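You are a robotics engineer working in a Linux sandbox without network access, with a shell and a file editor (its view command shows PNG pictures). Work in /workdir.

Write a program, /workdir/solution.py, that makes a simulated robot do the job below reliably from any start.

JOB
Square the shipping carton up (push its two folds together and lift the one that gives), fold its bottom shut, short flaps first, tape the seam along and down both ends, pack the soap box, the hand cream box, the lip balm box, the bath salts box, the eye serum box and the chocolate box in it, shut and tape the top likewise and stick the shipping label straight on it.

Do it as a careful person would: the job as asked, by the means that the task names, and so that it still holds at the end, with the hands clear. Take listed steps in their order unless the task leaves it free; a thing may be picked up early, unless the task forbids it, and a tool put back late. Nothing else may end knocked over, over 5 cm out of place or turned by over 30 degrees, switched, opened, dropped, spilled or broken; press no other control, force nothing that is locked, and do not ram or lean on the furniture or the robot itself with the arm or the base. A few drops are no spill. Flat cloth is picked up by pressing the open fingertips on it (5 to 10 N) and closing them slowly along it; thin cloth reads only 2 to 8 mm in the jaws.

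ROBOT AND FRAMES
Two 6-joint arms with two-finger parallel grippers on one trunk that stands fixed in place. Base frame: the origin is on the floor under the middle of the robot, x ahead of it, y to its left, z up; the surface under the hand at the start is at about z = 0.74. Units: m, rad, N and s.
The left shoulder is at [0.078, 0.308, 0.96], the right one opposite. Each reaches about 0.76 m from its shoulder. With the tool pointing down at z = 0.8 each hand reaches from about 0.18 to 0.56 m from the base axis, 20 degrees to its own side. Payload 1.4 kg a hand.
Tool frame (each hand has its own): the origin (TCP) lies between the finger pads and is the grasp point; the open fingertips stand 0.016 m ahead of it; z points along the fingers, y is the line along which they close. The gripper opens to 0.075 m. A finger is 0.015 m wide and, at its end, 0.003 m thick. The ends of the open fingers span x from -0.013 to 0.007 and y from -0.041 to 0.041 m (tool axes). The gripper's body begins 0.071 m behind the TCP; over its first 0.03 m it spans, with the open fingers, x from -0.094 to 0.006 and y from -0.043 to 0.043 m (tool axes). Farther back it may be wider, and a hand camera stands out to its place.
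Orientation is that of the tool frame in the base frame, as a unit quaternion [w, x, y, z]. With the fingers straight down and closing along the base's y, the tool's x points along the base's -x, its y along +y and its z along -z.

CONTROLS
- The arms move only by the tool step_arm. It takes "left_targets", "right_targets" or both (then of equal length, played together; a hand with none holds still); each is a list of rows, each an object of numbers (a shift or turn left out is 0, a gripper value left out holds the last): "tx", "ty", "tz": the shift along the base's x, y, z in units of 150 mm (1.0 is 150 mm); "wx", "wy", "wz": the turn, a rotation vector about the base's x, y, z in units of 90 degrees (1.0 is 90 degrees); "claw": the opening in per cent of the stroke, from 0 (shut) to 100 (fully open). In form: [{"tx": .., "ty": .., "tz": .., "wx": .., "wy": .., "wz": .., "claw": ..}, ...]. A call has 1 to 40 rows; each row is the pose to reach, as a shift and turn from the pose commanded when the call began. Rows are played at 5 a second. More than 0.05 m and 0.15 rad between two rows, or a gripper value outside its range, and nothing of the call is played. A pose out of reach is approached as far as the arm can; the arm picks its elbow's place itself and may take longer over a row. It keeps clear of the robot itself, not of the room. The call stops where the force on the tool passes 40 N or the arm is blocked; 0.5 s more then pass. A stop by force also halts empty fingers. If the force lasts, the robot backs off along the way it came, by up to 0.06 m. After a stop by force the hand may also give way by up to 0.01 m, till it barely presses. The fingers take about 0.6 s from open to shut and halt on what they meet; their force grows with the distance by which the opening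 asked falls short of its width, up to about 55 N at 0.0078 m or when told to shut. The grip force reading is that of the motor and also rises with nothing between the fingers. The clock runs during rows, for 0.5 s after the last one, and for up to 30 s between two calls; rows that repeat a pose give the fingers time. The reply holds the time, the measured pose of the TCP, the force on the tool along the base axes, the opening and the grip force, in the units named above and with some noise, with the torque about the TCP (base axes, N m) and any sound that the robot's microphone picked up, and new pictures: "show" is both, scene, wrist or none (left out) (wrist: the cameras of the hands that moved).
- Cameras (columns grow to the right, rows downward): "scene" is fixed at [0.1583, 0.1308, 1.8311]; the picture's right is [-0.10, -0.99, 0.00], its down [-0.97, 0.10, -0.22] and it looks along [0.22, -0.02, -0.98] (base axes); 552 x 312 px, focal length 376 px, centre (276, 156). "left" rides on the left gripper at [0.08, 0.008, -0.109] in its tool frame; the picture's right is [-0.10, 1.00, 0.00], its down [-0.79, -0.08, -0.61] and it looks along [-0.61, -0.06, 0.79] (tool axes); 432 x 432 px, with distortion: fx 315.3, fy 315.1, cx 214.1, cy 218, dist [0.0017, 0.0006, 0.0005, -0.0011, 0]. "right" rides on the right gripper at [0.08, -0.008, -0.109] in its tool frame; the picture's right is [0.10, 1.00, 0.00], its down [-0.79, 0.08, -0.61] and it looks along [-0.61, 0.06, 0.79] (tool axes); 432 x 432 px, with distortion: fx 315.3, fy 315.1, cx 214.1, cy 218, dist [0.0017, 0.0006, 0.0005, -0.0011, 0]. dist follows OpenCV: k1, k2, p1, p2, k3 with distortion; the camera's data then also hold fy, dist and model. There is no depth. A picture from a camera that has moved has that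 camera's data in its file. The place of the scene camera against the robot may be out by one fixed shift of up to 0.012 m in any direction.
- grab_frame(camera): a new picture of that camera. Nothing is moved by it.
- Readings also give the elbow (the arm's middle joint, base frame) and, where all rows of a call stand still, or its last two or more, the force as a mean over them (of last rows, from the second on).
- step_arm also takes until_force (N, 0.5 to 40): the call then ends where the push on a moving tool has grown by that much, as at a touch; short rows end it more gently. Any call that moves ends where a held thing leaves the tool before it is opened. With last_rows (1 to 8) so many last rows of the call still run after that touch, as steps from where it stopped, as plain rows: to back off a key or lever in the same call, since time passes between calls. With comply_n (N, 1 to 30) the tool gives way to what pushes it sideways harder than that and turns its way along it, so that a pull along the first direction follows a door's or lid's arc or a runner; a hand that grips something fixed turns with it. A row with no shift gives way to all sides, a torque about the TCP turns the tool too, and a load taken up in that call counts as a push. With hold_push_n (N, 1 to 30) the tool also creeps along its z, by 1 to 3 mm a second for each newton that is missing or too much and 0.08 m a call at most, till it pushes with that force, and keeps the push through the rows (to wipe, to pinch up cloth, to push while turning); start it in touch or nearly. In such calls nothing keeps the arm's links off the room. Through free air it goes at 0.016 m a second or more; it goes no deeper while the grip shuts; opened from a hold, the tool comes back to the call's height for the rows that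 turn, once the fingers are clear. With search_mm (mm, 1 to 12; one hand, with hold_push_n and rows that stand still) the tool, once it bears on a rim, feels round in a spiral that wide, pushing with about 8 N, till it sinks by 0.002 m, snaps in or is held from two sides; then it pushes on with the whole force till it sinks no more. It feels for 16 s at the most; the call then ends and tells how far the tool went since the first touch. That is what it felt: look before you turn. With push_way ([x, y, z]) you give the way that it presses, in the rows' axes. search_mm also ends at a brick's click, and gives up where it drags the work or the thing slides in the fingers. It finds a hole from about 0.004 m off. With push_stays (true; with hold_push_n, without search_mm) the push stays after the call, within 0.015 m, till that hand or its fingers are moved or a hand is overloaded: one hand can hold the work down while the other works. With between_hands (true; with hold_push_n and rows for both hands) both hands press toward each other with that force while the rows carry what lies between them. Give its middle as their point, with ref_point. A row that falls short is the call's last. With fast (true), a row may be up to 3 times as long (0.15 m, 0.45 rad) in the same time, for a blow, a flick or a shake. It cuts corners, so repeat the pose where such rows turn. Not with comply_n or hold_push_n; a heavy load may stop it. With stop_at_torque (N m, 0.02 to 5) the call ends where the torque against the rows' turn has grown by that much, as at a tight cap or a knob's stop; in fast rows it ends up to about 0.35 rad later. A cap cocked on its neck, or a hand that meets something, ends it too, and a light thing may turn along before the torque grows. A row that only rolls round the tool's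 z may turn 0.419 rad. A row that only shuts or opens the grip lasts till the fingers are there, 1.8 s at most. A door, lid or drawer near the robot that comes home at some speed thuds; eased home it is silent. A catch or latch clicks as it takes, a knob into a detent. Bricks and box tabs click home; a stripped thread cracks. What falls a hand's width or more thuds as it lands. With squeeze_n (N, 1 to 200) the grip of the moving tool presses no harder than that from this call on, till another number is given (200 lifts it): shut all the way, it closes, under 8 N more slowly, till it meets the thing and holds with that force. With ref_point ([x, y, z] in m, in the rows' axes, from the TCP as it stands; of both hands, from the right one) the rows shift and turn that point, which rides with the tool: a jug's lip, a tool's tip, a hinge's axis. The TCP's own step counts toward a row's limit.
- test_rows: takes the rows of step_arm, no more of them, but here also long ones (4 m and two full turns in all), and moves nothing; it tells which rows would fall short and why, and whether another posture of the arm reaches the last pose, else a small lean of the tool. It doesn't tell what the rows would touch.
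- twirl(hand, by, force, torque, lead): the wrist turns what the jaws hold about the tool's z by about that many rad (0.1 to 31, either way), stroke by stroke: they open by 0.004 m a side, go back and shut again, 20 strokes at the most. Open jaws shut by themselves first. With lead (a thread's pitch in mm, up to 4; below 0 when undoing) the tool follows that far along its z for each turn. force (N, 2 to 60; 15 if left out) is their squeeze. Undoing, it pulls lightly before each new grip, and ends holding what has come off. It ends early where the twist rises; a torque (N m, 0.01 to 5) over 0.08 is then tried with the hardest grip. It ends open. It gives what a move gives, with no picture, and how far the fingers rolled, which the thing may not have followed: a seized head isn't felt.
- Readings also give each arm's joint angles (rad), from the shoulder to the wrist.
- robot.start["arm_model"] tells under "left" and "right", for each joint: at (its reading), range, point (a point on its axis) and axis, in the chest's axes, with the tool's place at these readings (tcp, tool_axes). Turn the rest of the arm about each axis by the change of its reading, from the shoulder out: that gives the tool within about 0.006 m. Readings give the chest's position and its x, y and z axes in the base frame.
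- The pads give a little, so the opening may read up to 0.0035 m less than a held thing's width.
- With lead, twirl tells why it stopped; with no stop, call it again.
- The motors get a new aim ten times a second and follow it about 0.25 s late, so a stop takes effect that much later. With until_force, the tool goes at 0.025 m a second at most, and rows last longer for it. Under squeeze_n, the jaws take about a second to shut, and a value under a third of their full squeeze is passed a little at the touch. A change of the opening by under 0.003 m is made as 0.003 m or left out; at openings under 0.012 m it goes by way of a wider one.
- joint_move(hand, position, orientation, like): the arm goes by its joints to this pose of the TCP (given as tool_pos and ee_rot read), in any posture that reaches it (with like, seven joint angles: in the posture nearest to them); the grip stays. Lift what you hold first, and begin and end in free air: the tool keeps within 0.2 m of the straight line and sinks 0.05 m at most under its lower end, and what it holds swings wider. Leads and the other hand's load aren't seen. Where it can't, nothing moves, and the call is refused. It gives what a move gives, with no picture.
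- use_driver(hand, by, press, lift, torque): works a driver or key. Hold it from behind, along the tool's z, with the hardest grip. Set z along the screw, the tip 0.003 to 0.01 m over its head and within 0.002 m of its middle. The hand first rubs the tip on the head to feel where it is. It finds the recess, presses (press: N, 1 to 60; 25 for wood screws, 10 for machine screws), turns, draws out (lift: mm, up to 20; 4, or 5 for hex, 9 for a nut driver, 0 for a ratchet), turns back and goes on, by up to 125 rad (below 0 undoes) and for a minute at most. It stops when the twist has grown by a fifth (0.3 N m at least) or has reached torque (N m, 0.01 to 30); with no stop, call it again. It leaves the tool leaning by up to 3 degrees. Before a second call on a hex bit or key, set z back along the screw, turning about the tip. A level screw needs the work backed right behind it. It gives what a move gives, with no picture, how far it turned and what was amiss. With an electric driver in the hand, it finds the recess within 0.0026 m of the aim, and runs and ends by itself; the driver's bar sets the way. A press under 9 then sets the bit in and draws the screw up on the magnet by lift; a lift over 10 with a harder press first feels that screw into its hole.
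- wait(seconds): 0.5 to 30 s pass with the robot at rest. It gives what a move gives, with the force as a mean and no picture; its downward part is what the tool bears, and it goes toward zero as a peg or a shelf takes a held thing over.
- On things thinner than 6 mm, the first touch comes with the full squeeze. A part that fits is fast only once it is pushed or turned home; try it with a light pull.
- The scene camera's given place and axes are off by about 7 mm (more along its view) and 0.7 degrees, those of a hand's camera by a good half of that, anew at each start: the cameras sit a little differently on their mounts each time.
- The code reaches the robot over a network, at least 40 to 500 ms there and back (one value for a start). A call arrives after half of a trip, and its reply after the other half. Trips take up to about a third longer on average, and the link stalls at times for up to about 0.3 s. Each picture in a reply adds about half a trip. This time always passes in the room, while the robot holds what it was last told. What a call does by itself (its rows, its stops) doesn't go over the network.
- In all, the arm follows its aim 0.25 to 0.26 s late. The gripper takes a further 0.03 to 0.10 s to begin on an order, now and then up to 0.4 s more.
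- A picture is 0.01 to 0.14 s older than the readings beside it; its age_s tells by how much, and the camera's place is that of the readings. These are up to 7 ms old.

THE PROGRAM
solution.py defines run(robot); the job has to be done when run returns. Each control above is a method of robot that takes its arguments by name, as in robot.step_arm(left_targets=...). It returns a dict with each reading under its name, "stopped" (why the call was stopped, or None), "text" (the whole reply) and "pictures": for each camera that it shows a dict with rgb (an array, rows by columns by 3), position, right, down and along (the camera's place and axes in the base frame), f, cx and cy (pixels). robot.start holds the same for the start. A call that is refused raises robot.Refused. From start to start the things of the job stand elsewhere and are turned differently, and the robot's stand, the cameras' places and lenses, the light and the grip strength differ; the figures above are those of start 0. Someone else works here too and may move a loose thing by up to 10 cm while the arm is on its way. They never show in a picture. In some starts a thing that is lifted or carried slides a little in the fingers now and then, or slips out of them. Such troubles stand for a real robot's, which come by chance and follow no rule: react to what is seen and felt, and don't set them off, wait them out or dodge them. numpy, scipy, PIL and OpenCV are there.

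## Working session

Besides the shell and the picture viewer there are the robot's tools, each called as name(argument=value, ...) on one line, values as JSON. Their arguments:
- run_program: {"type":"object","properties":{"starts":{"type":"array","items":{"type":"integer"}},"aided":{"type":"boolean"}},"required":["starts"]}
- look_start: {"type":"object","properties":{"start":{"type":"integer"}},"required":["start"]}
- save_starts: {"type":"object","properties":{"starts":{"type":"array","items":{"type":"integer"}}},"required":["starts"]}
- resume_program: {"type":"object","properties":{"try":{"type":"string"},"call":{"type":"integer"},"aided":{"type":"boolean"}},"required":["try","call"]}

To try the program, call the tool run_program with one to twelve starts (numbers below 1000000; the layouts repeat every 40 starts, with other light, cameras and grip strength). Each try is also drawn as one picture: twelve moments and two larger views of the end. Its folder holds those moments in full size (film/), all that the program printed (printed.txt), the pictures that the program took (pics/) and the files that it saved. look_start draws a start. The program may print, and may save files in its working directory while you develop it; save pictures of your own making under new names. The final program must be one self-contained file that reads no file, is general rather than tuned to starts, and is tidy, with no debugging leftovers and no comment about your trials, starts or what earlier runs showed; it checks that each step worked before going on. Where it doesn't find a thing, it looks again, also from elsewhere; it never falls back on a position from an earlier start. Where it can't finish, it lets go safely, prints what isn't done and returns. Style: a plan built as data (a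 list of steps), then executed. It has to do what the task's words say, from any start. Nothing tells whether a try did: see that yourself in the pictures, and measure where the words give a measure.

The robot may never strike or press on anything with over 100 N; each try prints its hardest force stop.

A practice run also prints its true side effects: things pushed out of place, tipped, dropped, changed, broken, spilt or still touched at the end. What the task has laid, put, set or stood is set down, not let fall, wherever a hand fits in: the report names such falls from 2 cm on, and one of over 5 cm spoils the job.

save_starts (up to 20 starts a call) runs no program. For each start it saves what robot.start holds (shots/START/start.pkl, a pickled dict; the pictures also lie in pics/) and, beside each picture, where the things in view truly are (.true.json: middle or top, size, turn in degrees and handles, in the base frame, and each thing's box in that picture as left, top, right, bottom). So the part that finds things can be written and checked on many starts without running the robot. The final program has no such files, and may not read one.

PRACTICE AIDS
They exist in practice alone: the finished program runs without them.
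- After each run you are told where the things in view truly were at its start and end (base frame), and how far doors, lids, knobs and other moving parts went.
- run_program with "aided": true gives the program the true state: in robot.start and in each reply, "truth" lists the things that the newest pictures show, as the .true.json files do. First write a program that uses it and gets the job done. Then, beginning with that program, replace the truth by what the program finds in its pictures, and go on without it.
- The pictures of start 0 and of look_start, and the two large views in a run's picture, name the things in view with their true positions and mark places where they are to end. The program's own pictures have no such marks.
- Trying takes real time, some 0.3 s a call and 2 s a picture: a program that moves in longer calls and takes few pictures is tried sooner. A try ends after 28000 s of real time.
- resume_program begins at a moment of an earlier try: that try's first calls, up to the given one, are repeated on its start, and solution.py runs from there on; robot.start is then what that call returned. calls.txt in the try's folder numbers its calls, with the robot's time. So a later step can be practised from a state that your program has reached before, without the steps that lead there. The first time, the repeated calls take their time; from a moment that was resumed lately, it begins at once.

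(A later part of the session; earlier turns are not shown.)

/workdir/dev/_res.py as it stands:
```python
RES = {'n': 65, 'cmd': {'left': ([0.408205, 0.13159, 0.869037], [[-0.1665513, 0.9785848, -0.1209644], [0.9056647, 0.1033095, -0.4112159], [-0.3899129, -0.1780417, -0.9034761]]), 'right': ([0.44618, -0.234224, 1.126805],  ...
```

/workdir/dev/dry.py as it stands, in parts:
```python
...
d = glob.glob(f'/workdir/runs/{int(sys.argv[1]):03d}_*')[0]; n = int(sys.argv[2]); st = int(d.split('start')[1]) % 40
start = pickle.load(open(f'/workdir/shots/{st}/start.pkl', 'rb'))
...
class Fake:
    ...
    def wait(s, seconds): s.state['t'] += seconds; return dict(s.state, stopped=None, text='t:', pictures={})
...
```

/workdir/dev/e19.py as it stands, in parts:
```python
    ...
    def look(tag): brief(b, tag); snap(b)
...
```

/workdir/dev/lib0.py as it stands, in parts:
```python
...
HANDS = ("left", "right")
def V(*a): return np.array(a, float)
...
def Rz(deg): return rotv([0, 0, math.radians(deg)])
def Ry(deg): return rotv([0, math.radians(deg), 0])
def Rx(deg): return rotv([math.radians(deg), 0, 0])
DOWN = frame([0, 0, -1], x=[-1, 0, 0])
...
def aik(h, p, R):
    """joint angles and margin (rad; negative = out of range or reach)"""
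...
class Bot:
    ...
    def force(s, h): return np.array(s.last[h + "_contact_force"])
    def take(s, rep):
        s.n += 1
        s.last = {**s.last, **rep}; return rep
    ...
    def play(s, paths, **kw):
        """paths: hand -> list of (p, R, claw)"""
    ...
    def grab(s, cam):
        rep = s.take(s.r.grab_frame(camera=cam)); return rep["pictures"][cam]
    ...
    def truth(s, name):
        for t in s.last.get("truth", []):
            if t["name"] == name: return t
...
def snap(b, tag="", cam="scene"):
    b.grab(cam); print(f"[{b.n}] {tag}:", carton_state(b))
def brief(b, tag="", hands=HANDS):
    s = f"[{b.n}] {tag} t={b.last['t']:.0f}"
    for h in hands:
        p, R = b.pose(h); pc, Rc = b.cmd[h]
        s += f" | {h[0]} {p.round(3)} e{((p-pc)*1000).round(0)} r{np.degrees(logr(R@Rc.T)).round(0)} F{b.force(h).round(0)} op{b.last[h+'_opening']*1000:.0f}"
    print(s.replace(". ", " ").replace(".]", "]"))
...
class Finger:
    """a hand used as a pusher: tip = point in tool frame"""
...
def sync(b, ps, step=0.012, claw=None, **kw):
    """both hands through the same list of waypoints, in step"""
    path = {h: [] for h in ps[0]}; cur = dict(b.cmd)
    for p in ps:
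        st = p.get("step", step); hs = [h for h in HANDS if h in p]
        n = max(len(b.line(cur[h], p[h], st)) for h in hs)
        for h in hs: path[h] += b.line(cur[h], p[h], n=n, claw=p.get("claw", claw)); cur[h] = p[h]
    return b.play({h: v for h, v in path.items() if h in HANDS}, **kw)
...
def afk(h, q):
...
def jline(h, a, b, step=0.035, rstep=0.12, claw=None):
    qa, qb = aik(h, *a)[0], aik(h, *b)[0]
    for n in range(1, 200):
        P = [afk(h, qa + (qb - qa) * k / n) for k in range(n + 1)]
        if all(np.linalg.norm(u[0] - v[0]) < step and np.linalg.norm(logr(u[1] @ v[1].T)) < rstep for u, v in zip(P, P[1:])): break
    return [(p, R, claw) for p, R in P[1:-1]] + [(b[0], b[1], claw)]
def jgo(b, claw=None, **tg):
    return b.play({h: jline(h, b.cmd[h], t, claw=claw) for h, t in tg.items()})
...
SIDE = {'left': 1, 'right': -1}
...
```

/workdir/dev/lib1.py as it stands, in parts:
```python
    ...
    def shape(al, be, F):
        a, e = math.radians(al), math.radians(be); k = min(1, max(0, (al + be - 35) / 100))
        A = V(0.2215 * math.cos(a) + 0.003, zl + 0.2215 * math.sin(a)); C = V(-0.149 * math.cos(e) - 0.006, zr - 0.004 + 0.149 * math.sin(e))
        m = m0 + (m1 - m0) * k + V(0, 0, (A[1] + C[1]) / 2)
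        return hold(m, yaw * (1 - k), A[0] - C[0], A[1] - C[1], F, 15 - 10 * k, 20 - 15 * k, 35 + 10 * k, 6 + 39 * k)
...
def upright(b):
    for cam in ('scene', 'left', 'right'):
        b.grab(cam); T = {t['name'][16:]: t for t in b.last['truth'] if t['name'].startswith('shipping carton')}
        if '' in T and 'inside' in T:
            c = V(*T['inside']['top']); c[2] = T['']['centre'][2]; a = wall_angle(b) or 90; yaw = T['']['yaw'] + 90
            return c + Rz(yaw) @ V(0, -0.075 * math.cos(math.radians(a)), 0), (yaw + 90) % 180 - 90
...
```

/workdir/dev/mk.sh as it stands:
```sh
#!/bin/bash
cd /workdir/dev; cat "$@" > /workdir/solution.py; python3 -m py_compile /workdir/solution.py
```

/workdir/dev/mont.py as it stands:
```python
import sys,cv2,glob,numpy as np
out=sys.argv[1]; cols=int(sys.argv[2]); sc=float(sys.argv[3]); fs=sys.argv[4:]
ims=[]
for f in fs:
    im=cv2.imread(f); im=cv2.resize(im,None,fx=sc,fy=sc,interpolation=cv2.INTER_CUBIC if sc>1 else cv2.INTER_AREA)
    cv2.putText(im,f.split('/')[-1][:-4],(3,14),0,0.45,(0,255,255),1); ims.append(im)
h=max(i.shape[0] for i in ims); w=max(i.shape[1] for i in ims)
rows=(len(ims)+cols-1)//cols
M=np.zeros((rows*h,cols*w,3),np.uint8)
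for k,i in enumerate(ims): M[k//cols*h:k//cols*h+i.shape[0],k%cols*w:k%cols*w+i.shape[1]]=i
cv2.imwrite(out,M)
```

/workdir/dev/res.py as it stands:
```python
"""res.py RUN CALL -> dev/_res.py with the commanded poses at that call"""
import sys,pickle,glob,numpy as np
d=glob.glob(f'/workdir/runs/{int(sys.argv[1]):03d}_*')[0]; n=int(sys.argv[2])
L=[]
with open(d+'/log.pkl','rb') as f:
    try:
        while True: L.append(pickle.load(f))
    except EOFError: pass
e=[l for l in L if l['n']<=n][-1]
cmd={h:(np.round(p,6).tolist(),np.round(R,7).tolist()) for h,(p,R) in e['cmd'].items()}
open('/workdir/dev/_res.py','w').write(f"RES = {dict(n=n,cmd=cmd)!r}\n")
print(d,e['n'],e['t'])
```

```bash
cd /workdir/dev; cat > lib3.py <<'E'
def flip(b, c, yaw, goal, gyaw, look=lambda: None, F=8, th=(232, 142)):
    """two quarter turns about the long axis: the open left fingers turn one end wall, the right fingertip is the pivot"""
    L = Finger(b, 'left', DOWN, (0.007, 0, 0.016)); R = Finger(b, 'right', DOWN)
    def pose(m, ya, z, t, f=0, out=0):
        Y = Rz(ya); d = Y @ V(0, 1, 0); m = V(m[0], m[1], z)
        return dict(left=L(m + d * (0.1135 + out), -f * d, R=Y @ Ry(-t) @ Rx(-128) @ Rz(90) @ DOWN), right=R(m - d * (0.1155 + out), f * d, R=Y @ Ry(-20) @ Rx(45) @ DOWN))
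    p = pose(c, yaw, 0.92, th[0], 0, 0.06)
    b.play({'left': jline('left', b.cmd['left'], p['left'], claw=66), 'right': jline('right', b.cmd['right'], p['right'], claw=0)})
    mid = (c + goal) / 2; my = (yaw + gyaw) / 2
    for (m0, y0, z0), (m1, y1, z1), top in (((c, yaw, 0.845), (mid, my, 0.8185), 0.895), ((mid, my, 0.8185), (goal, gyaw, 0.811), 0.872)):
        sync(b, [dict(pose(m0, y0, z0, th[0], 0, 0.02), step=0.03), pose(m0, y0, z0, th[0]), pose(m0, y0, z0, th[0], F), pose(m0, y0, z0, th[0], F)]); brief(b, 'held')
        ps = [pose(m0, y0, z0 + 0.02, th[0], F)]
        for k, z in ((0.15, top - 0.01), (0.35, top), (0.55, top), (0.8, top - 0.02), (1, z1 + 0.015)):
            ps.append(dict(pose(m0 + (m1 - m0) * k, y0 + (y1 - y0) * k, z, th[0] + (th[1] - th[0]) * k, F), step=0.02))
        sync(b, ps); brief(b, 'turned'); look()
        sync(b, [dict(pose(m1, y1, z1 - 0.004, th[1], F), step=0.005), pose(m1, y1, z1 - 0.002, th[1]), pose(m1, y1, z1, th[1], 0, 0.02)]); brief(b, 'down'); look()
    sync(b, [dict(pose(goal, gyaw, 0.93, 170, 0, 0.07), step=0.03)])
E
cat > e25.py <<'E'
def run(robot):
    b = Bot(robot); c, yaw = V(0.445, 0.026, 0.864), -5
    flip(b, c, yaw, V(0.43, 0.04, 0.8), 0, lambda: snap(b)); snap(b)
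E
python3 res.py 57 108; ./mk.sh _res.py lib0.py lib1.py lib2.py lib3.py e25.py; python3 dry.py 57 108 -q -c; grep -n "^108\|^107\|^109" ../runs/057_start13/calls.txt | cut -c1-100
```

```text
/workdir/runs/057_start13 107 246.1
  call 23 rows l: tip 152@4 body 161@5 r: tip 106@0 body 74@0 hands 317@7
  call 10 rows l: tip 83@2 body 88@2 r: tip 101@2 body 113@2 hands 160@8
  bias IK left [0.452 0.154 0.846] [ 0.09  1.29  0.59  1.87  0.63 -1.5 ] -0.33
  clip left [0.45  0.122 0.887] q=[ 0.14  0.97  1.01  1.55  0.52 -1.5 ] by 5 mm 1 deg
  clip left [0.452 0.122 0.872] q=[ 0.14  1.11  0.84  1.68  0.52 -1.5 ] by 31 mm 9 deg
  clip left [0.454 0.123 0.857] q=[ 0.13  1.29  0.59  1.86  0.51 -1.5 ] by 65 mm 19 deg
  call 17 rows l: tip 67@16 body 50@16 r: tip 107@16 body 117@16 hands 159@15
  bias IK left [0.452 0.154 0.827] [ 0.09  1.31  0.62  1.81  0.63 -1.5 ] -0.28
  bias IK left [0.452 0.154 0.829] [ 0.09  1.31  0.62  1.82  0.63 -1.5 ] -0.28
  bias IK left [0.453 0.174 0.831] [ 0.05  1.33  0.58  1.89  0.66 -1.56] -0.35
  clip left [0.507 0.115 0.829] q=[ 0.13  1.3   0.58  1.55  0.51 -1.5 ] by 6 mm 2 deg
  clip left [0.502 0.116 0.83 ] q=[ 0.13  1.3   0.58  1.58  0.51 -1.5 ] by 11 mm 3 deg
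  clip left [0.497 0.117 0.831] q=[ 0.13  1.31  0.57  1.61  0.51 -1.5 ] by 16 mm 5 deg
  clip left [0.492 0.117 0.832] q=[ 0.13  1.31  0.57  1.64  0.51 -1.5 ] by 22 mm 6 deg
  clip left [0.488 0.118 0.832] q=[ 0.13  1.31  0.57  1.66  0.51 -1.5 ] by 26 mm 8 deg
  clip left [0.483 0.119 0.833] q=[ 0.13  1.31  0.58  1.68  0.51 -1.5 ] by 31 mm 9 deg
  clip left [0.478 0.119 0.834] q=[ 0.13  1.31  0.58  1.71  0.51 -1.5 ] by 36 mm 11 deg
  clip left [0.473 0.12  0.835] q=[ 0.13  1.32  0.58  1.73  0.51 -1.5 ] by 40 mm 12 deg
  clip left [0.468 0.121 0.835] q=[ 0.13  1.32  0.59  1.75  0.51 -1.5 ] by 44 mm 13 deg
  clip left [0.463 0.121 0.836] q=[ 0.13  1.32  0.6   1.77  0.51 -1.5 ] by 48 mm 14 deg
  clip left [0.459 0.122 0.837] q=[ 0.13  1.31  0.61  1.79  0.51 -1.5 ] by 51 mm 15 deg
  clip left [0.454 0.123 0.838] q=[ 0.13  1.31  0.62  1.81  0.51 -1.5 ] by 55 mm 16 deg
  clip left [0.453 0.133 0.835] q=[ 0.12  1.31  0.62  1.81  0.55 -1.5 ] by 57 mm 17 deg
  clip left [0.453 0.144 0.832] q=[ 0.11  1.31  0.62  1.82  0.59 -1.5 ] by 59 mm 17 deg
  clip left [0.452 0.154 0.829] q=[ 0.09  1.31  0.62  1.82  0.63 -1.5 ] by 61 mm 17 deg
  clip left [0.453 0.164 0.83 ] q=[ 0.07  1.32  0.6   1.85  0.65 -1.53] by 68 mm 19 deg
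  clip left [0.453 0.174 0.831] q=[ 0.05  1.33  0.58  1.89  0.66 -1.56] by 76 mm 21 deg
  call 17 rows l: tip 33@16 body 34@11 r: tip 72@14 body 84@14 hands 161@11
  call 17 rows l: tip 38@0 body 41@0 r: tip 74@0 body 86@0 hands 161@15
  bias IK left [0.439 0.162 0.838] [ 0.07  1.15  0.9   1.67  0.62 -1.47] -0.14
  clip left [0.442 0.132 0.849] q=[ 0.11  1.15  0.9   1.66  0.5  -1.47] by 27 mm 8 deg
  call 17 rows l: tip 70@16 body 57@16 r: tip 99@16 body 109@16 hands 160@16
  bias IK left [0.439 0.162 0.819] [ 0.07  1.18  0.92  1.62  0.62 -1.47] -0.09
  bias IK left [0.439 0.162 0.821] [ 0.07  1.18  0.92  1.63  0.62 -1.47] -0.09
  bias IK left [0.439 0.182 0.823] [ 0.03  1.19  0.9   1.69  0.64 -1.53] -0.15
  clip left [0.461 0.13  0.835] q=[ 0.11  1.15  0.9   1.54  0.5  -1.47] by 4 mm 1 deg
  clip left [0.456 0.13  0.834] q=[ 0.11  1.16  0.91  1.56  0.5  -1.47] by 7 mm 2 deg
  clip left [0.452 0.131 0.833] q=[ 0.11  1.17  0.91  1.58  0.5  -1.47] by 11 mm 3 deg
  clip left [0.447 0.131 0.832] q=[ 0.11  1.17  0.91  1.6   0.5  -1.47] by 14 mm 4 deg
  clip left [0.442 0.132 0.831] q=[ 0.11  1.18  0.92  1.61  0.5  -1.47] by 17 mm 5 deg
  clip left [0.441 0.142 0.827] q=[ 0.1   1.18  0.92  1.62  0.54 -1.47] by 19 mm 6 deg
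  clip left [0.44  0.152 0.824] q=[ 0.09  1.18  0.92  1.63  0.58 -1.47] by 21 mm 6 deg
  clip left [0.439 0.162 0.821] q=[ 0.07  1.18  0.92  1.63  0.62 -1.47] by 22 mm 6 deg
  clip left [0.439 0.172 0.822] q=[ 0.05  1.18  0.91  1.66  0.63 -1.5 ] by 28 mm 8 deg
  clip left [0.439 0.182 0.823] q=[ 0.03  1.19  0.9   1.69  0.64 -1.53] by 34 mm 9 deg
  call 10 rows l: tip 38@9 body 42@9 r: tip 65@7 body 77@7 hands 160@0
  call 6 rows l: tip 62@0 body 66@0 r: tip 86@0 body 99@0 hands 274@0
dry: t 275 worst margin {'left': np.float64(0.01), 'right': np.float64(0.31)}
107:107 246.1 s step_arm
108:108 246.2 s grab_frame
109:109 249.9 s step_arm
```

```bash
cd /workdir/dev; python3 - <<'E'
s=open('lib3.py').read()
s=s.replace("th=(232, 142)","th=(238, 148)").replace("my = (yaw + gyaw) / 2","my = 13")
s+='''def spread(b, c, yaw, zh, look=lambda: None, to=115, r=0.05):
    Y = Rz(yaw); F = {h: Finger(b, h, DOWN) for h in HANDS}
    def pose(ph, f, out=0, up=0):
        a = math.radians(ph); d = {}
        for h in HANDS:
            s = SIDE[h]; n = V(0, -s * math.cos(a), math.sin(a))
            tip = V(c[0], c[1], zh + up) + Y @ (V(0, s * (0.11 + r * math.sin(a)), r * math.cos(a)) + n * (0.004 + out))
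            d[h] = F[h](tip, -f * Y @ n, R=Y @ Ry(-22) @ Rx(-s * np.interp(ph, [0, 60, 115], [5, 8, 20])) @ DOWN)
        return d
    p = pose(0, 0, 0.025, 0.06); b.play({h: jline(h, b.cmd[h], p[h], claw=0) for h in HANDS})
    sync(b, [dict(pose(0, 0, 0.02), step=0.02), pose(0, 0), pose(10, 4), pose(30, 5), pose(60, 6), pose(90, 6), pose(to, 6)]); brief(b, 'spread'); look()
    b.take(b.r.wait(seconds=8)); look()
    sync(b, [pose(to, 0), pose(90, 0), pose(60, 0), pose(40, 0, 0.005), pose(30, 0, 0.01, 0.03)], step=0.015); look()
'''
open('lib3.py','w').write(s)
E
cat > e25.py <<'E'
def run(robot):
    b = Bot(robot); c, yaw = V(0.445, 0.026, 0.864), -5
    flip(b, c, yaw, V(0.40, 0.05, 0.8), 13, lambda: snap(b)); snap(b)
    c, yaw = upright(b) or (V(0.40, 0.05, 0.8), 13); print(c, yaw)
    if 'DRY' in globals(): c, yaw = V(0.40, 0.05, 0.8), 13
    spread(b, c, yaw, 0.84, lambda: snap(b))
E
./mk.sh _res.py lib0.py lib1.py lib2.py lib3.py e25.py; python3 dry.py 57 108 -q -c
```

```text
  call 23 rows l: tip 144@5 body 151@8 r: tip 106@0 body 74@0 hands 317@12
  call 10 rows l: tip 81@2 body 85@2 r: tip 101@2 body 113@2 hands 160@8
  call 17 rows l: tip 95@16 body 81@16 r: tip 103@16 body 113@16 hands 160@2
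  call 9 rows l: tip 62@6 body 63@3 r: tip 72@6 body 84@6 hands 163@3
  bias IK left [0.378 0.173 0.827] [ 0.28  0.64  2.97 -1.67  1.12 -1.28] -0.14
  bias IK left [0.382 0.154 0.827] [ 0.37  0.63  2.93 -1.64  1.2  -1.25] -0.1
  bias IK left [0.382 0.154 0.827] [ 0.37  0.63  2.93 -1.64  1.2  -1.25] -0.1
  bias IK left [0.382 0.154 0.827] [ 0.37  0.63  2.93 -1.64  1.2  -1.25] -0.1
  clip left [0.378 0.173 0.827] q=[ 0.28  0.64  2.97 -1.67  1.12 -1.28] by 37 mm 9 deg
  clip left [0.38  0.163 0.827] q=[ 0.32  0.64  2.96 -1.66  1.16 -1.26] by 33 mm 8 deg
  clip left [0.382 0.154 0.827] q=[ 0.37  0.63  2.93 -1.64  1.2  -1.25] by 28 mm 7 deg
  clip left [0.381 0.144 0.833] q=[ 0.38  0.63  2.93 -1.66  1.16 -1.25] by 32 mm 8 deg
  clip left [0.38  0.133 0.839] q=[ 0.38  0.63  2.92 -1.67  1.12 -1.25] by 36 mm 8 deg
  clip left [0.378 0.123 0.845] q=[ 0.39  0.62  2.91 -1.69  1.08 -1.25] by 39 mm 9 deg
  clip left [0.378 0.123 0.845] q=[ 0.39  0.62  2.91 -1.69  1.08 -1.25] by 39 mm 9 deg
  call 20 rows l: tip 23@13 body 8@13 r: tip 74@14 body 86@0 hands 165@18
  clip left [0.367 0.128 0.82 ] q=[ 0.39  0.59  2.92 -1.53  1.08 -1.25] by 1 mm 0 deg
  clip left [0.369 0.127 0.832] q=[ 0.39  0.55  2.93 -1.53  1.08 -1.25] by 1 mm 0 deg
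  clip left [0.372 0.126 0.843] q=[ 0.39  0.52  2.93 -1.53  1.08 -1.25] by 1 mm 0 deg
  clip left [0.375 0.124 0.854] q=[ 0.39  0.48  2.93 -1.53  1.08 -1.25] by 1 mm 0 deg
  clip left [0.378 0.123 0.865] q=[ 0.39  0.45  2.93 -1.53  1.08 -1.25] by 0 mm 0 deg
  call 20 rows l: tip 48@0 body 19@0 r: tip 92@0 body 102@0 hands 159@4
  call 9 rows l: tip 54@6 body 55@3 r: tip 65@6 body 77@6 hands 166@3
  call 5 rows l: tip 82@0 body 86@0 r: tip 90@0 body 103@0 hands 278@0
[0.44522813 0.0286075  0.864     ] -5.0
  call 16 rows l: tip 164@5 body 126@1 r: tip 182@1 body 169@6 hands 91@15
  call 19 rows l: tip 70@18 body 27@18 r: tip 64@18 body 83@18 hands 94@0
  call 11 rows l: tip 74@0 body 31@0 r: tip 71@0 body 90@0 hands 180@10
dry: t 294 worst margin {'left': np.float64(0.01), 'right': np.float64(0.31)}
```

```bash
cd /workdir/dev; cat > /tmp/fl.py <<'E'
import sys; sys.path.insert(0,'/workdir/dev')
exec(open('/workdir/dev/lib0.py').read()); import geo
print('                    '+''.join('%4d'%t for t in range(125,250,5)))
for lean in (128,122):
 for y in (0.03,-0.04,0.1):
  for x in (0.38,0.41,0.445):
   for psi in (-5,5,15):
    s=''
    for th in range(125,250,5):
        R=Rz(psi)@Ry(-th)@Rx(-lean)@Rz(90)@DOWN
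        m=min(aik('left',V(x,y,z)+Rz(psi)@V(0,0.1135+o,0)-R@V(0.007,0,0.016),R)[1] for z,o in ((0.815,0.02),(0.845,-0.03),(0.845,0.02)))
        s+='%4d'%(m*100) if m>0.0 else '   .'
    if lean==128: print('%4d %5.2f %5.3f %3d'%(lean,y,x,psi)+s)
E
python3 /tmp/fl.py
```

```text
                     125 130 135 140 145 150 155 160 165 170 175 180 185 190 195 200 205 210 215 220 225 230 235 240 245
 128  0.03 0.380  -5   .   .   .   .   .   3  15  26  38  46  46  46  46  46  46  46  46  46  45  38  31  25  20  16   .
 128  0.03 0.380   5   .   .   1  13  24  36  47  58  60  61  63  64  66  62  54  45  38  30  23  16  11   6   .   .   .
 128  0.03 0.380  15  14  26  37  45  49  53  55  58  61  64  62  54  47  39  32  25  19  12   6   1   .   .   .   .   .
 128  0.03 0.410  -5   .   .   .   .   .   .   4  17  29  41  45  45  45  45  45  45  45  45  45  45  43  37  32  28   9
 128  0.03 0.410   5   .   .   .   2  15  27  39  51  60  61  63  64  66  67  66  58  50  42  35  29  23  18  14   .   .
 128  0.03 0.410  15   4  17  29  41  49  52  55  58  61  64  67  67  59  52  44  37  30  24  18  13   8   5   .   .   .
 128  0.03 0.445  -5   .   .   .   .   .   .   .   2  17  31  44  44  44  44  44  44  44  44  44  44  44  44  45  43  24
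 128  0.03 0.445   5   .   .   .   .   1  15  29  42  55  61  62  64  65  67  69  70  65  57  50  43  37  32  28   9   .
 128  0.03 0.445  15   .   4  18  31  44  52  55  58  61  64  67  70  74  66  59  51  44  38  32  26  22  18   3   .   .
 128 -0.04 0.380  -5   .   .   .   .   9  22  36  48  60  61  63  64  66  68  70  68  60  52  45  39  33  28  23   3   .
 128 -0.04 0.380   5   .  13  26  39  49  52  55  58  61  65  68  72  69  62  54  47  40  34  28  23  19  15   .   .   .
 128 -0.04 0.380  15  32  37  41  45  49  54  58  63  68  68  61  55  49  43  37  32  27  22  18  14  11   7   .   .   .
 128 -0.04 0.410  -5   .   .   .   .   .   9  23  37  51  61  63  64  66  67  69  71  72  65  58  51  45  40  35  17   .
 128 -0.04 0.410   5   .   .  13  27  40  52  55  58  61  64  67  71  74  74  67  59  52  46  40  34  30  26  12   .   .
 128 -0.04 0.410  15  32  37  41  45  49  53  58  62  67  72  74  68  61  55  49  43  38  32  28  24  21  17   0   .   .
 128 -0.04 0.445  -5   .   .   .   .   .   .   5  22  37  52  62  64  65  66  68  69  71  70  69  66  60  55  48  30  13
 128 -0.04 0.445   5   .   .   .  10  25  40  53  58  61  63  66  69  73  76  79  74  67  60  54  48  43  39  25   8   .
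 128 -0.04 0.445  15  23  37  41  45  49  53  57  61  66  71  76  81  76  69  63  57  51  45  41  36  33  27  12   .   .
 128  0.10 0.380  -5   .   .   .   .   .   .   .   6  15  18  16  14  12  10   8   6   4   2   1   0   .   .   0   2   5
 128  0.10 0.380   5   .   .   .   .   1  11  21  31  40  39  39  38  38  37  37  37  36  36  29  22  15   9   3   0   .
 128  0.10 0.380  15   .   .   9  18  28  38  48  58  60  61  62  63  56  47  39  31  23  15   8   1   .   .   .   .   .
 128  0.10 0.410  -5   .   .   .   .   .   .   .   .   8  18  17  15  14  12  10   9   7   6   5   4   4   5   6   8  12
 128  0.10 0.410   5   .   .   .   .   .   4  14  25  36  41  41  40  40  40  40  39  39  39  39  34  27  21  15  12   .
 128  0.10 0.410  15   .   .   1  12  23  33  44  55  60  61  62  63  65  59  50  42  34  27  19  13   7   2   .   .   .
 128  0.10 0.445  -5   .   .   .   .   .   .   .   .   .   8  19  17  15  14  12  11  10   9   9   8   9  10  11  14  17
 128  0.10 0.445   5   .   .   .   .   .   .   4  17  29  41  43  43  42  42  42  42  42  42  42  42  41  35  30  26   9
 128  0.10 0.445  15   .   .   .   3  15  27  38  50  60  61  62  64  65  67  64  56  48  40  33  26  21  16  12   .   .
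```

```bash
cd /workdir/dev; python3 - <<'E'
s=open('lib3.py').read()
s=s.replace("th=(238, 148)","th=(232, 142)").replace("mid = (c + goal) / 2; my = 13","mid = V(0.415, 0.01, 0); my = 6")
s=s.replace("R=Y @ Ry(-22) @ Rx(-s * np.interp(ph, [0, 60, 115], [5, 8, 20]))","R=Y @ Ry(-15) @ Rx(-s * np.interp(ph, [0, 60, 115], [14, 14, 22]))")
open('lib3.py','w').write(s)
E
sed -i 's/V(0.40, 0.05, 0.8), 13/V(0.40, 0.04, 0.8), 12/g' e25.py
./mk.sh _res.py lib0.py lib1.py lib2.py lib3.py e25.py; python3 dry.py 57 108 -q -c
```

```text
  call 23 rows l: tip 152@4 body 161@5 r: tip 106@0 body 74@0 hands 317@7
  call 10 rows l: tip 83@2 body 88@2 r: tip 101@2 body 113@2 hands 160@8
  call 17 rows l: tip 91@16 body 79@16 r: tip 104@16 body 114@16 hands 160@0
  call 9 rows l: tip 59@6 body 60@3 r: tip 72@6 body 84@6 hands 165@3
  call 20 rows l: tip 57@13 body 46@13 r: tip 74@0 body 86@0 hands 162@19
  call 17 rows l: tip 84@16 body 59@0 r: tip 96@16 body 106@16 hands 163@0
  call 9 rows l: tip 52@6 body 52@3 r: tip 65@6 body 77@6 hands 167@3
  call 5 rows l: tip 80@0 body 85@0 r: tip 90@0 body 103@0 hands 279@0
[0.44522813 0.0286075  0.864     ] -5.0
  call 15 rows l: tip 171@4 body 129@2 r: tip 186@0 body 183@0 hands 121@14
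  call 19 rows l: tip 71@18 body 46@18 r: tip 66@18 body 86@18 hands 123@0
  call 11 rows l: tip 75@0 body 50@0 r: tip 73@0 body 92@0 hands 204@10
dry: t 293 worst margin {'left': np.float64(0.15), 'right': np.float64(0.31)}
```

resume_program(try="057_start13", call=108, aided=true)

```text
start 13: the program ran to its end; ended at 294 s after 23 calls; force stops 0; side effects: none; picture: runs/058_start13/film.png
truly, at the start (base frame, m): shipping carton middle [0.485, 0.11, 0.742], turned -90.0 degrees; soap box middle [0.39, 0.31, 0.754], turned -86.0 degrees; shipping carton inside top [0.443, 0.11, 0.818], turned -90.0 degrees; hand cream box middle [0.39, 0.405, 0.755], turned -95.0 degrees; lip balm box middle [0.512, 0.31, 0.752], turned -93.0 degrees; bath salts box middle [0.512, 0.405, 0.756], turned -84.0 degrees; eye serum box middle [0.634, 0.31, 0.756], turned -88.0 degrees; chocolate box middle [0.634, 0.405, 0.751], turned -94.0 degrees; shipping label middle [0.47, -0.41, 0.815], turned -90.0 degrees; shipping carton back bottom flap middle [0.399, -0.04, 0.751], turned to 0.0 degrees (shut 90.0, open 0.0); shipping carton front bottom flap middle [0.399, 0.11, 0.742], turned to 0.0 degrees (shut 90.0, open 0.0); shipping carton left bottom flap middle [0.403, 0.145, 0.748], turned to 0.0 degrees (shut 90.0, open 0.0); shipping carton back wall middle [0.485, -0.04, 0.751], turned to 178.0 degrees (shut 90.0, open 0.0); shipping carton left wall middle [0.485, 0.145, 0.748], turned to 2.0 degrees (shut 90.0, open 0.0); shipping carton back top flap middle [0.571, -0.04, 0.751], turned to 0.0 degrees (shut 90.0, open 0.0); shipping carton front top flap middle [0.571, 0.11, 0.742], turned to 0.0 degrees (shut 90.0, open 0.0)
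truly, at the end (base frame, m): shipping carton middle [0.331, 0.023, 0.79], turned 100.0 degrees; soap box middle [0.39, 0.31, 0.754], turned -86.0 degrees; shipping carton inside top [0.406, 0.035, 0.748], turned 100.0 degrees; hand cream box middle [0.39, 0.405, 0.755], turned -95.0 degrees; lip balm box middle [0.512, 0.31, 0.752], turned -93.0 degrees; bath salts box middle [0.512, 0.405, 0.756], turned -84.0 degrees; eye serum box middle [0.634, 0.31, 0.756], turned -88.0 degrees; chocolate box middle [0.634, 0.405, 0.751], turned -94.0 degrees; shipping label middle [0.47, -0.41, 0.815], turned -90.0 degrees; shipping carton right top flap middle [0.38, 0.182, 0.85], turned to -64.7 degrees (shut 90.0, open 0.0); shipping carton left top flap middle [0.432, -0.107, 0.849], turned to -67.1 degrees (shut 90.0, open 0.0); shipping carton left wall middle [0.425, -0.073, 0.79], turned to 88.1 degrees (shut 90.0, open 0.0); shipping carton right wall middle [0.387, 0.148, 0.79], turned to 88.1 degrees (shut 90.0, open 0.0); shipping carton front top flap middle [0.331, 0.023, 0.876], turned to 1.2 degrees (shut 90.0, open 0.0); shipping carton back top flap middle [0.481, 0.053, 0.876], turned to 0.3 degrees (shut 90.0, open 0.0); shipping carton left bottom flap middle [0.417, -0.035, 0.746], turned to 89.9 degrees (shut 90.0, open 0.0)
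truly, parts that move: shipping carton back bottom flap turns from 90 (shut) to 0 (open) degrees: 0 at the start, 0 to 90.3 on the way, 90.2 at the end; shipping carton front bottom flap turns from 90 (shut) to 0 (open) degrees: 0 at the start, 0 to 90.3 on the way, 90.3 at the end; shipping carton left bottom flap turns from 90 (shut) to 0 (open) degrees: 0 at the start, 0 to 90.1 on the way, 89.9 at the end; shipping carton back wall turns from 90 (shut) to 0 (open) degrees: 178 at the start, 91.9 to 178 on the way, 91.9 at the end; shipping carton left wall turns from 90 (shut) to 0 (open) degrees: 2 at the start, 2 to 88.1 on the way, 88.1 at the end; shipping carton back top flap turns from 90 (shut) to 0 (open) degrees: 0 at the start, 0 to 0.4 on the way, 0.3 at the end; shipping carton front top flap turns from 90 (shut) to 0 (open) degrees: 0 at the start, 0 to 1.2 on the way, 1.2 at the end; shipping carton right bottom flap turns from 90 (shut) to 0 (open) degrees: 90 at the start, 89.9 to 90 on the way, 89.9 at the end
[110] held t=254 | l [0.443 0.146 0.859] e[18 28 -5] r[ 4 -1  7] F[1 8 0] op49 | r [ 0.429 -0.098  0.86 ] e[  3 -24 -13] r[-5  1 -4] F[-1 -9  0] op0
[111] turned t=258 | l [0.411 0.13  0.85 ] e[-6 24 -9] r[ 6  1 -0] F[-6  6  0] op49 | r [ 0.421 -0.116  0.843] e[  8 -25 -15] r[-6 -1 -4] F[-2 -6 -1] op0
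[112] : C[0.441, 0.005, 0.759] yaw 95.0 tilt 3 Bb=90.2 Bw=92 Fb=90.3 Lb=90 Lt=-0 Lw=88.1 Rb=90 Rw=88
[113] down t=261 | l [0.41  0.15  0.831] e[ 0 -2  0] r[-0 -0 -0] F[2 0 0] op49 | r [ 0.426 -0.137  0.83 ] e[-1 -1  0] r[-0  0 -0] F[-1  1  1] op0
[114] : C[0.44, 0.003, 0.742] yaw 96.0 tilt 0 Bb=90.2 Bw=92 Fb=90.3 Lb=90 Lw=88 Rb=90 Rt=-1.2 Rw=88
[115] held t=265 | l [0.39  0.129 0.831] e[  8  29 -15] r[3 2 7] F[-1  8  1] op49 | r [ 0.425 -0.115  0.832] e[ 13 -23 -10] r[-5 -1 -4] F[ 1 -8  0] op0
[116] turned t=269 | l [0.385 0.158 0.84 ] e[ -8  19 -11] r[ 6  2 -0] F[-3  5  1] op49 | r [ 0.42  -0.086  0.837] e[ 12 -26 -12] r[-5 -1 -4] F[-0 -6 -0] op0
[117] : C[0.334, 0.015, 0.805] yaw 100.0 tilt 88 Bw=92 Fb=90.3 Lb=90 Lt=0 Lw=88.1 Rb=90 Rt=-1.2 Rw=88.1
[118] down t=272 | l [0.38  0.179 0.824] e[ 0 -2  0] r[-0 -1  0] F[ 1 -0  0] op49 | r [ 0.426 -0.105  0.823] e[-1 -1  1] r[-0  0  0] F[ 0  0 -1] op0
[119] : C[0.334, 0.016, 0.79] yaw 100.0 tilt 90 Fb=90.3 Lb=90 Lt=0 Lw=88.1 Rb=90 Rt=-1.2 Rw=88.1
[121] : C[0.334, 0.016, 0.79] yaw 100.0 tilt 90 Bt=0.4 Ft=1.2 Lb=90 Lt=0 Lw=88.1 Rt=-1.2 Rw=88.1
[0.4  0.04 0.8 ] 12
[126] spread t=282 | l [0.362 0.195 0.838] e[ 9 -1 10] r[-0 -2  0] F[-1  1  4] op0 | r [ 0.427 -0.114  0.836] e[10  4 13] r[ 1 -3 -1] F[ 1 -1  3] op0
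[127] : C[0.331, 0.023, 0.79] yaw 100.0 tilt 90 Ft=1.2 Lb=89.9 Lt=-112.6 Lw=88.1 Rb=89.9 Rt=-109 Rw=88.1
[129] : C[0.331, 0.023, 0.79] yaw 100.0 tilt 90 Ft=1.2 Lb=89.9 Lt=-112.9 Lw=88.1 Rb=89.9 Rt=-109.2 Rw=88.1
[131] : C[0.331, 0.023, 0.79] yaw 100.0 tilt 90 Bt=0.3 Ft=1.2 Lb=89.9 Lt=-67.1 Lw=88.1 Rb=89.9 Rt=-64.7 Rw=88.1
```

```bash
cd /workdir; python3 dev/mont.py /tmp/m.png 4 0.72 $(for i in $(seq 0 23); do echo shots/$i/pics/000_scene.png; done); python3 - <<'E'
import pickle,numpy as np
np.set_printoptions(suppress=True,linewidth=200)
A=[]
for n in range(40):
    s=pickle.load(open(f'/workdir/shots/{n}/start.pkl','rb')); c=s['pictures']['scene']
    A.append(np.r_[c['position'],c['along'],c['right'],c['f'],c['rgb'].shape[:2]])
A=np.array(A); print(A.min(0).round(2)); print(A.max(0).round(2)); print(A[:24,[0,1,2,3,4,9]].round(2).tolist()); print(c.keys())
E
```

```text
[ -0.54  -0.98   1.38  -0.15  -0.75  -1.    -1.    -1.     0.   278.9  312.   552.  ]
[  0.51   1.52   2.16   0.58   0.72  -0.54   0.98   0.24   0.   428.6  312.   552.  ]
[[0.16, 0.13, 1.83, 0.22, -0.02, 375.9], [-0.13, 1.05, 2.14, 0.29, -0.54, 428.6], [-0.54, 1.52, 2.16, 0.43, -0.66, 428.6], [0.22, -0.68, 1.55, 0.28, 0.61, 288.6], [0.2, 0.1, 1.84, 0.1, 0.0, 333.8], [0.27, 0.7, 1.69, 0.21, -0.53, 381.5], [0.25, 0.74, 1.59, 0.26, -0.55, 362.2], [0.3, 0.75, 1.41, 0.13, -0.72, 375.9], [-0.27, 0.97, 2.16, 0.41, -0.45, 428.6], [0.14, 0.63, 1.63, 0.39, -0.52, 428.6], [0.51, 0.53, 1.61, -0.15, -0.6, 365.8], [0.1, 1.03, 1.59, 0.22, -0.73, 428.6], [0.32, -0.6, 1.52, 0.15, 0.69, 302.6], [0.26, -0.53, 1.65, 0.17, 0.55, 284.5], [0.13, 0.84, 1.43, 0.21, -0.68, 377.9], [0.25, -0.68, 1.63, 0.18, 0.53, 305.1], [0.18, 0.21, 1.87, 0.14, -0.09, 297.6], [0.31, -0.81, 1.51, 0.16, 0.7, 301.2], [0.15, -0.52, 1.63, 0.24, 0.56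, 300.8], [-0.42, -0.79, 1.57, 0.58, 0.61, 428.6], [0.15, -0.68, 1.58, 0.18, 0.6, 309.3], [-0.03, -0.76, 1.86, 0.34, 0.56, 428.6], [0.03, -0.13, 1.77, 0.41, 0.19, 428.6], [0.1, -0.76, 1.95, 0.23, 0.52, 402.2]]
dict_keys(['position', 'right', 'down', 'along', 'f', 'cx', 'cy', 'age_s', 'rgb'])
```

View /tmp/m.png

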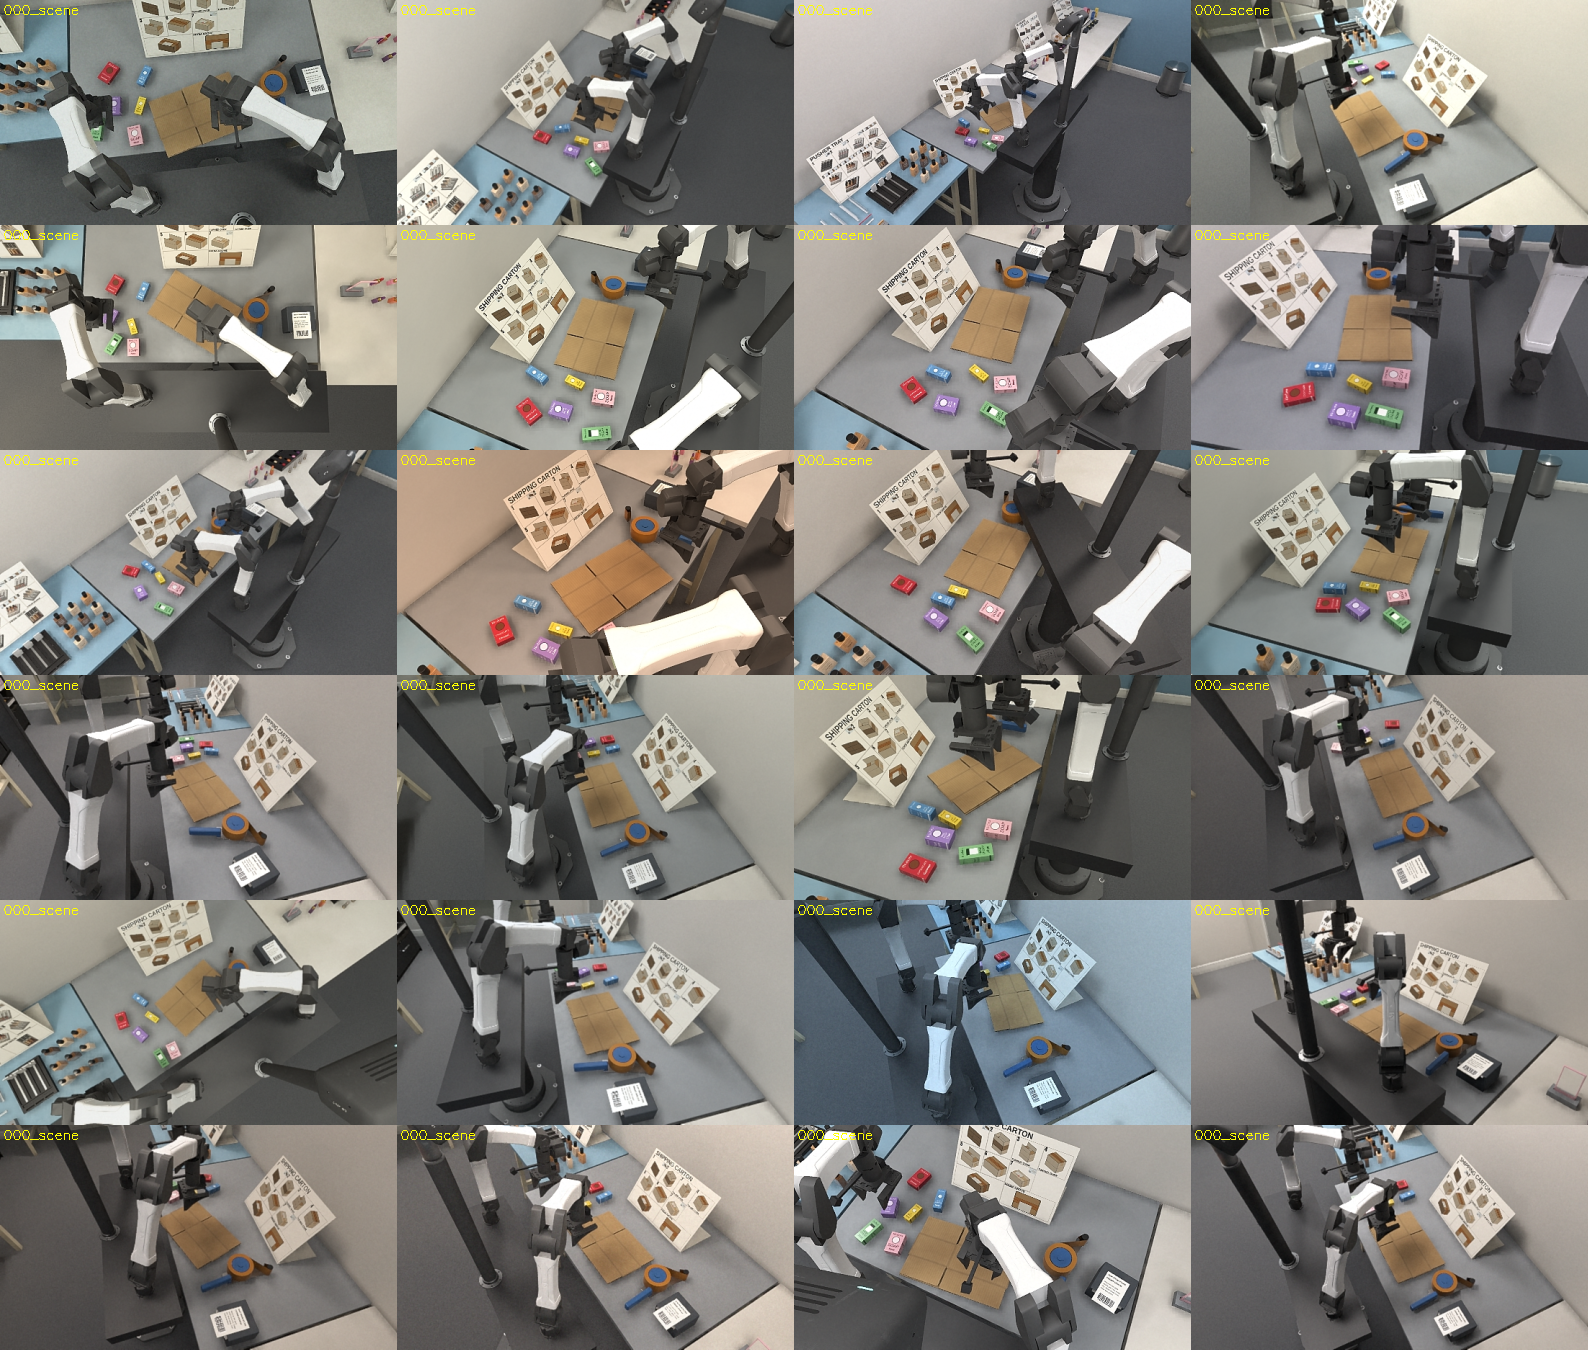

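```bash
cd /workdir/dev; python3 -c "import cv2,scipy;print(cv2.__version__,scipy.__version__,hasattr(cv2,'SIFT_create'))"; cat > e26.py <<'E'
def run(robot):
    b = Bot(robot); rng = np.random.default_rng(1)
    home = {h: afk(h, V(0.55, -0.55, 1.85, 1.5, 1.57, 0)) for h in HANDS}
    jgo(b, claw=100, **home); c = None
    for cam in ('left', 'right', 'scene'):
        b.grab(cam); t = b.truth('shipping carton')
        if t and c is None: c = V(*t['centre']) + Rz(t['yaw'] + 90) @ V(0, -0.075, 0)
    if c is None: c = V(0.45, 0.03, 0.74)
    print(c)
    def sample(h):
        s = SIDE[h]
        for _ in range(5000):
            q = V(rng.uniform(-0.2, 0.9), rng.uniform(-0.6, 1.0), rng.uniform(1.0, 2.6), rng.uniform(-0.6, 1.45), rng.uniform(0.5, 2.6), rng.uniform(-1.9, 1.9))
            p, R = afk(h, q); eye = p + R @ V(0.08, 0, -0.109); d = R.T @ (c - eye); a = math.degrees(math.atan2(-d[0], d[2]))
            W = p - 0.17 * R[:, 2]
            if 12 < a < 36 and abs(d[1]) < 0.3 * np.linalg.norm(d) and 0.27 < np.linalg.norm(d) < 0.52 and min(p[2], eye[2]) > 0.93 and max(p[0], eye[0], W[0]) < c[0] + 0.08 and min(s * p[1], s * eye[1], s * W[1]) > 0.11 and (eye[0] > 0.2 or eye[2] > 1.1) and p[0] > 0.2: return p, R
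        return home[h]
    import pickle; out = []
    for k in range(14):
        try: rep = jgo(b, left=sample('left'), right=sample('right'))
        except robot.Refused as e: print('refused', e); continue
        for h in HANDS:
            pic = b.grab(h); out.append(dict(h=h, n=b.n, pic=pic, q=b.q(h), pose=b.pose(h), F=b.force(h), truth=b.last.get('truth'), cmd=b.cmd[h]))
    pickle.dump(dict(views=out, model=robot.start.get('arm_model')), open('views.pkl', 'wb'))
E
./mk.sh lib0.py e26.py; python3 dry.py 57 0 -q -c | tail -18
```

```text
4.12.0 1.16.1 True
  call 10 rows l: tip 136@0 body 153@0 r: tip 110@0 body 127@0 hands 211@2
[ 0.37623174 -0.0378173   0.864     ]
  call 15 rows l: tip 153@1 body 156@7 r: tip 91@7 body 97@9 hands 273@3
  call 16 rows l: tip 95@3 body 104@3 r: tip 118@0 body 114@0 hands 338@14
  call 13 rows l: tip 96@0 body 85@2 r: tip 209@5 body 219@5 hands 279@12
  call 17 rows l: tip 155@5 body 155@5 r: tip 105@16 body 120@16 hands 287@0
  call 21 rows l: tip 157@0 body 159@0 r: tip 97@13 body 105@13 hands 284@20
  call 22 rows l: tip 142@17 body 145@18 r: tip 110@2 body 123@0 hands 242@16
  call 29 rows l: tip 149@0 body 152@0 r: tip 103@3 body 116@2 hands 138@28
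  call 16 rows l: tip 166@11 body 128@10 r: tip 123@14 body 94@14 hands 153@0
  call 20 rows l: tip 180@0 body 180@0 r: tip 126@0 body 96@0 hands 278@19
  call 22 rows l: tip 166@3 body 151@3 r: tip 167@2 body 170@14 hands 286@0
  call 22 rows l: tip 165@1 body 116@5 r: tip 211@0 body 221@0 hands 191@21
  call 35 rows l: tip 208@2 body 216@2 r: tip 129@29 body 130@34 hands 199@0
  call 31 rows l: tip 141@17 body 151@18 r: tip 107@8 body 110@17 hands 221@4
  call 25 rows l: tip 128@11 body 138@10 r: tip 130@0 body 142@0 hands 233@24
dry: t 73 worst margin {'left': np.float64(0.04), 'right': np.float64(0.04)}
```

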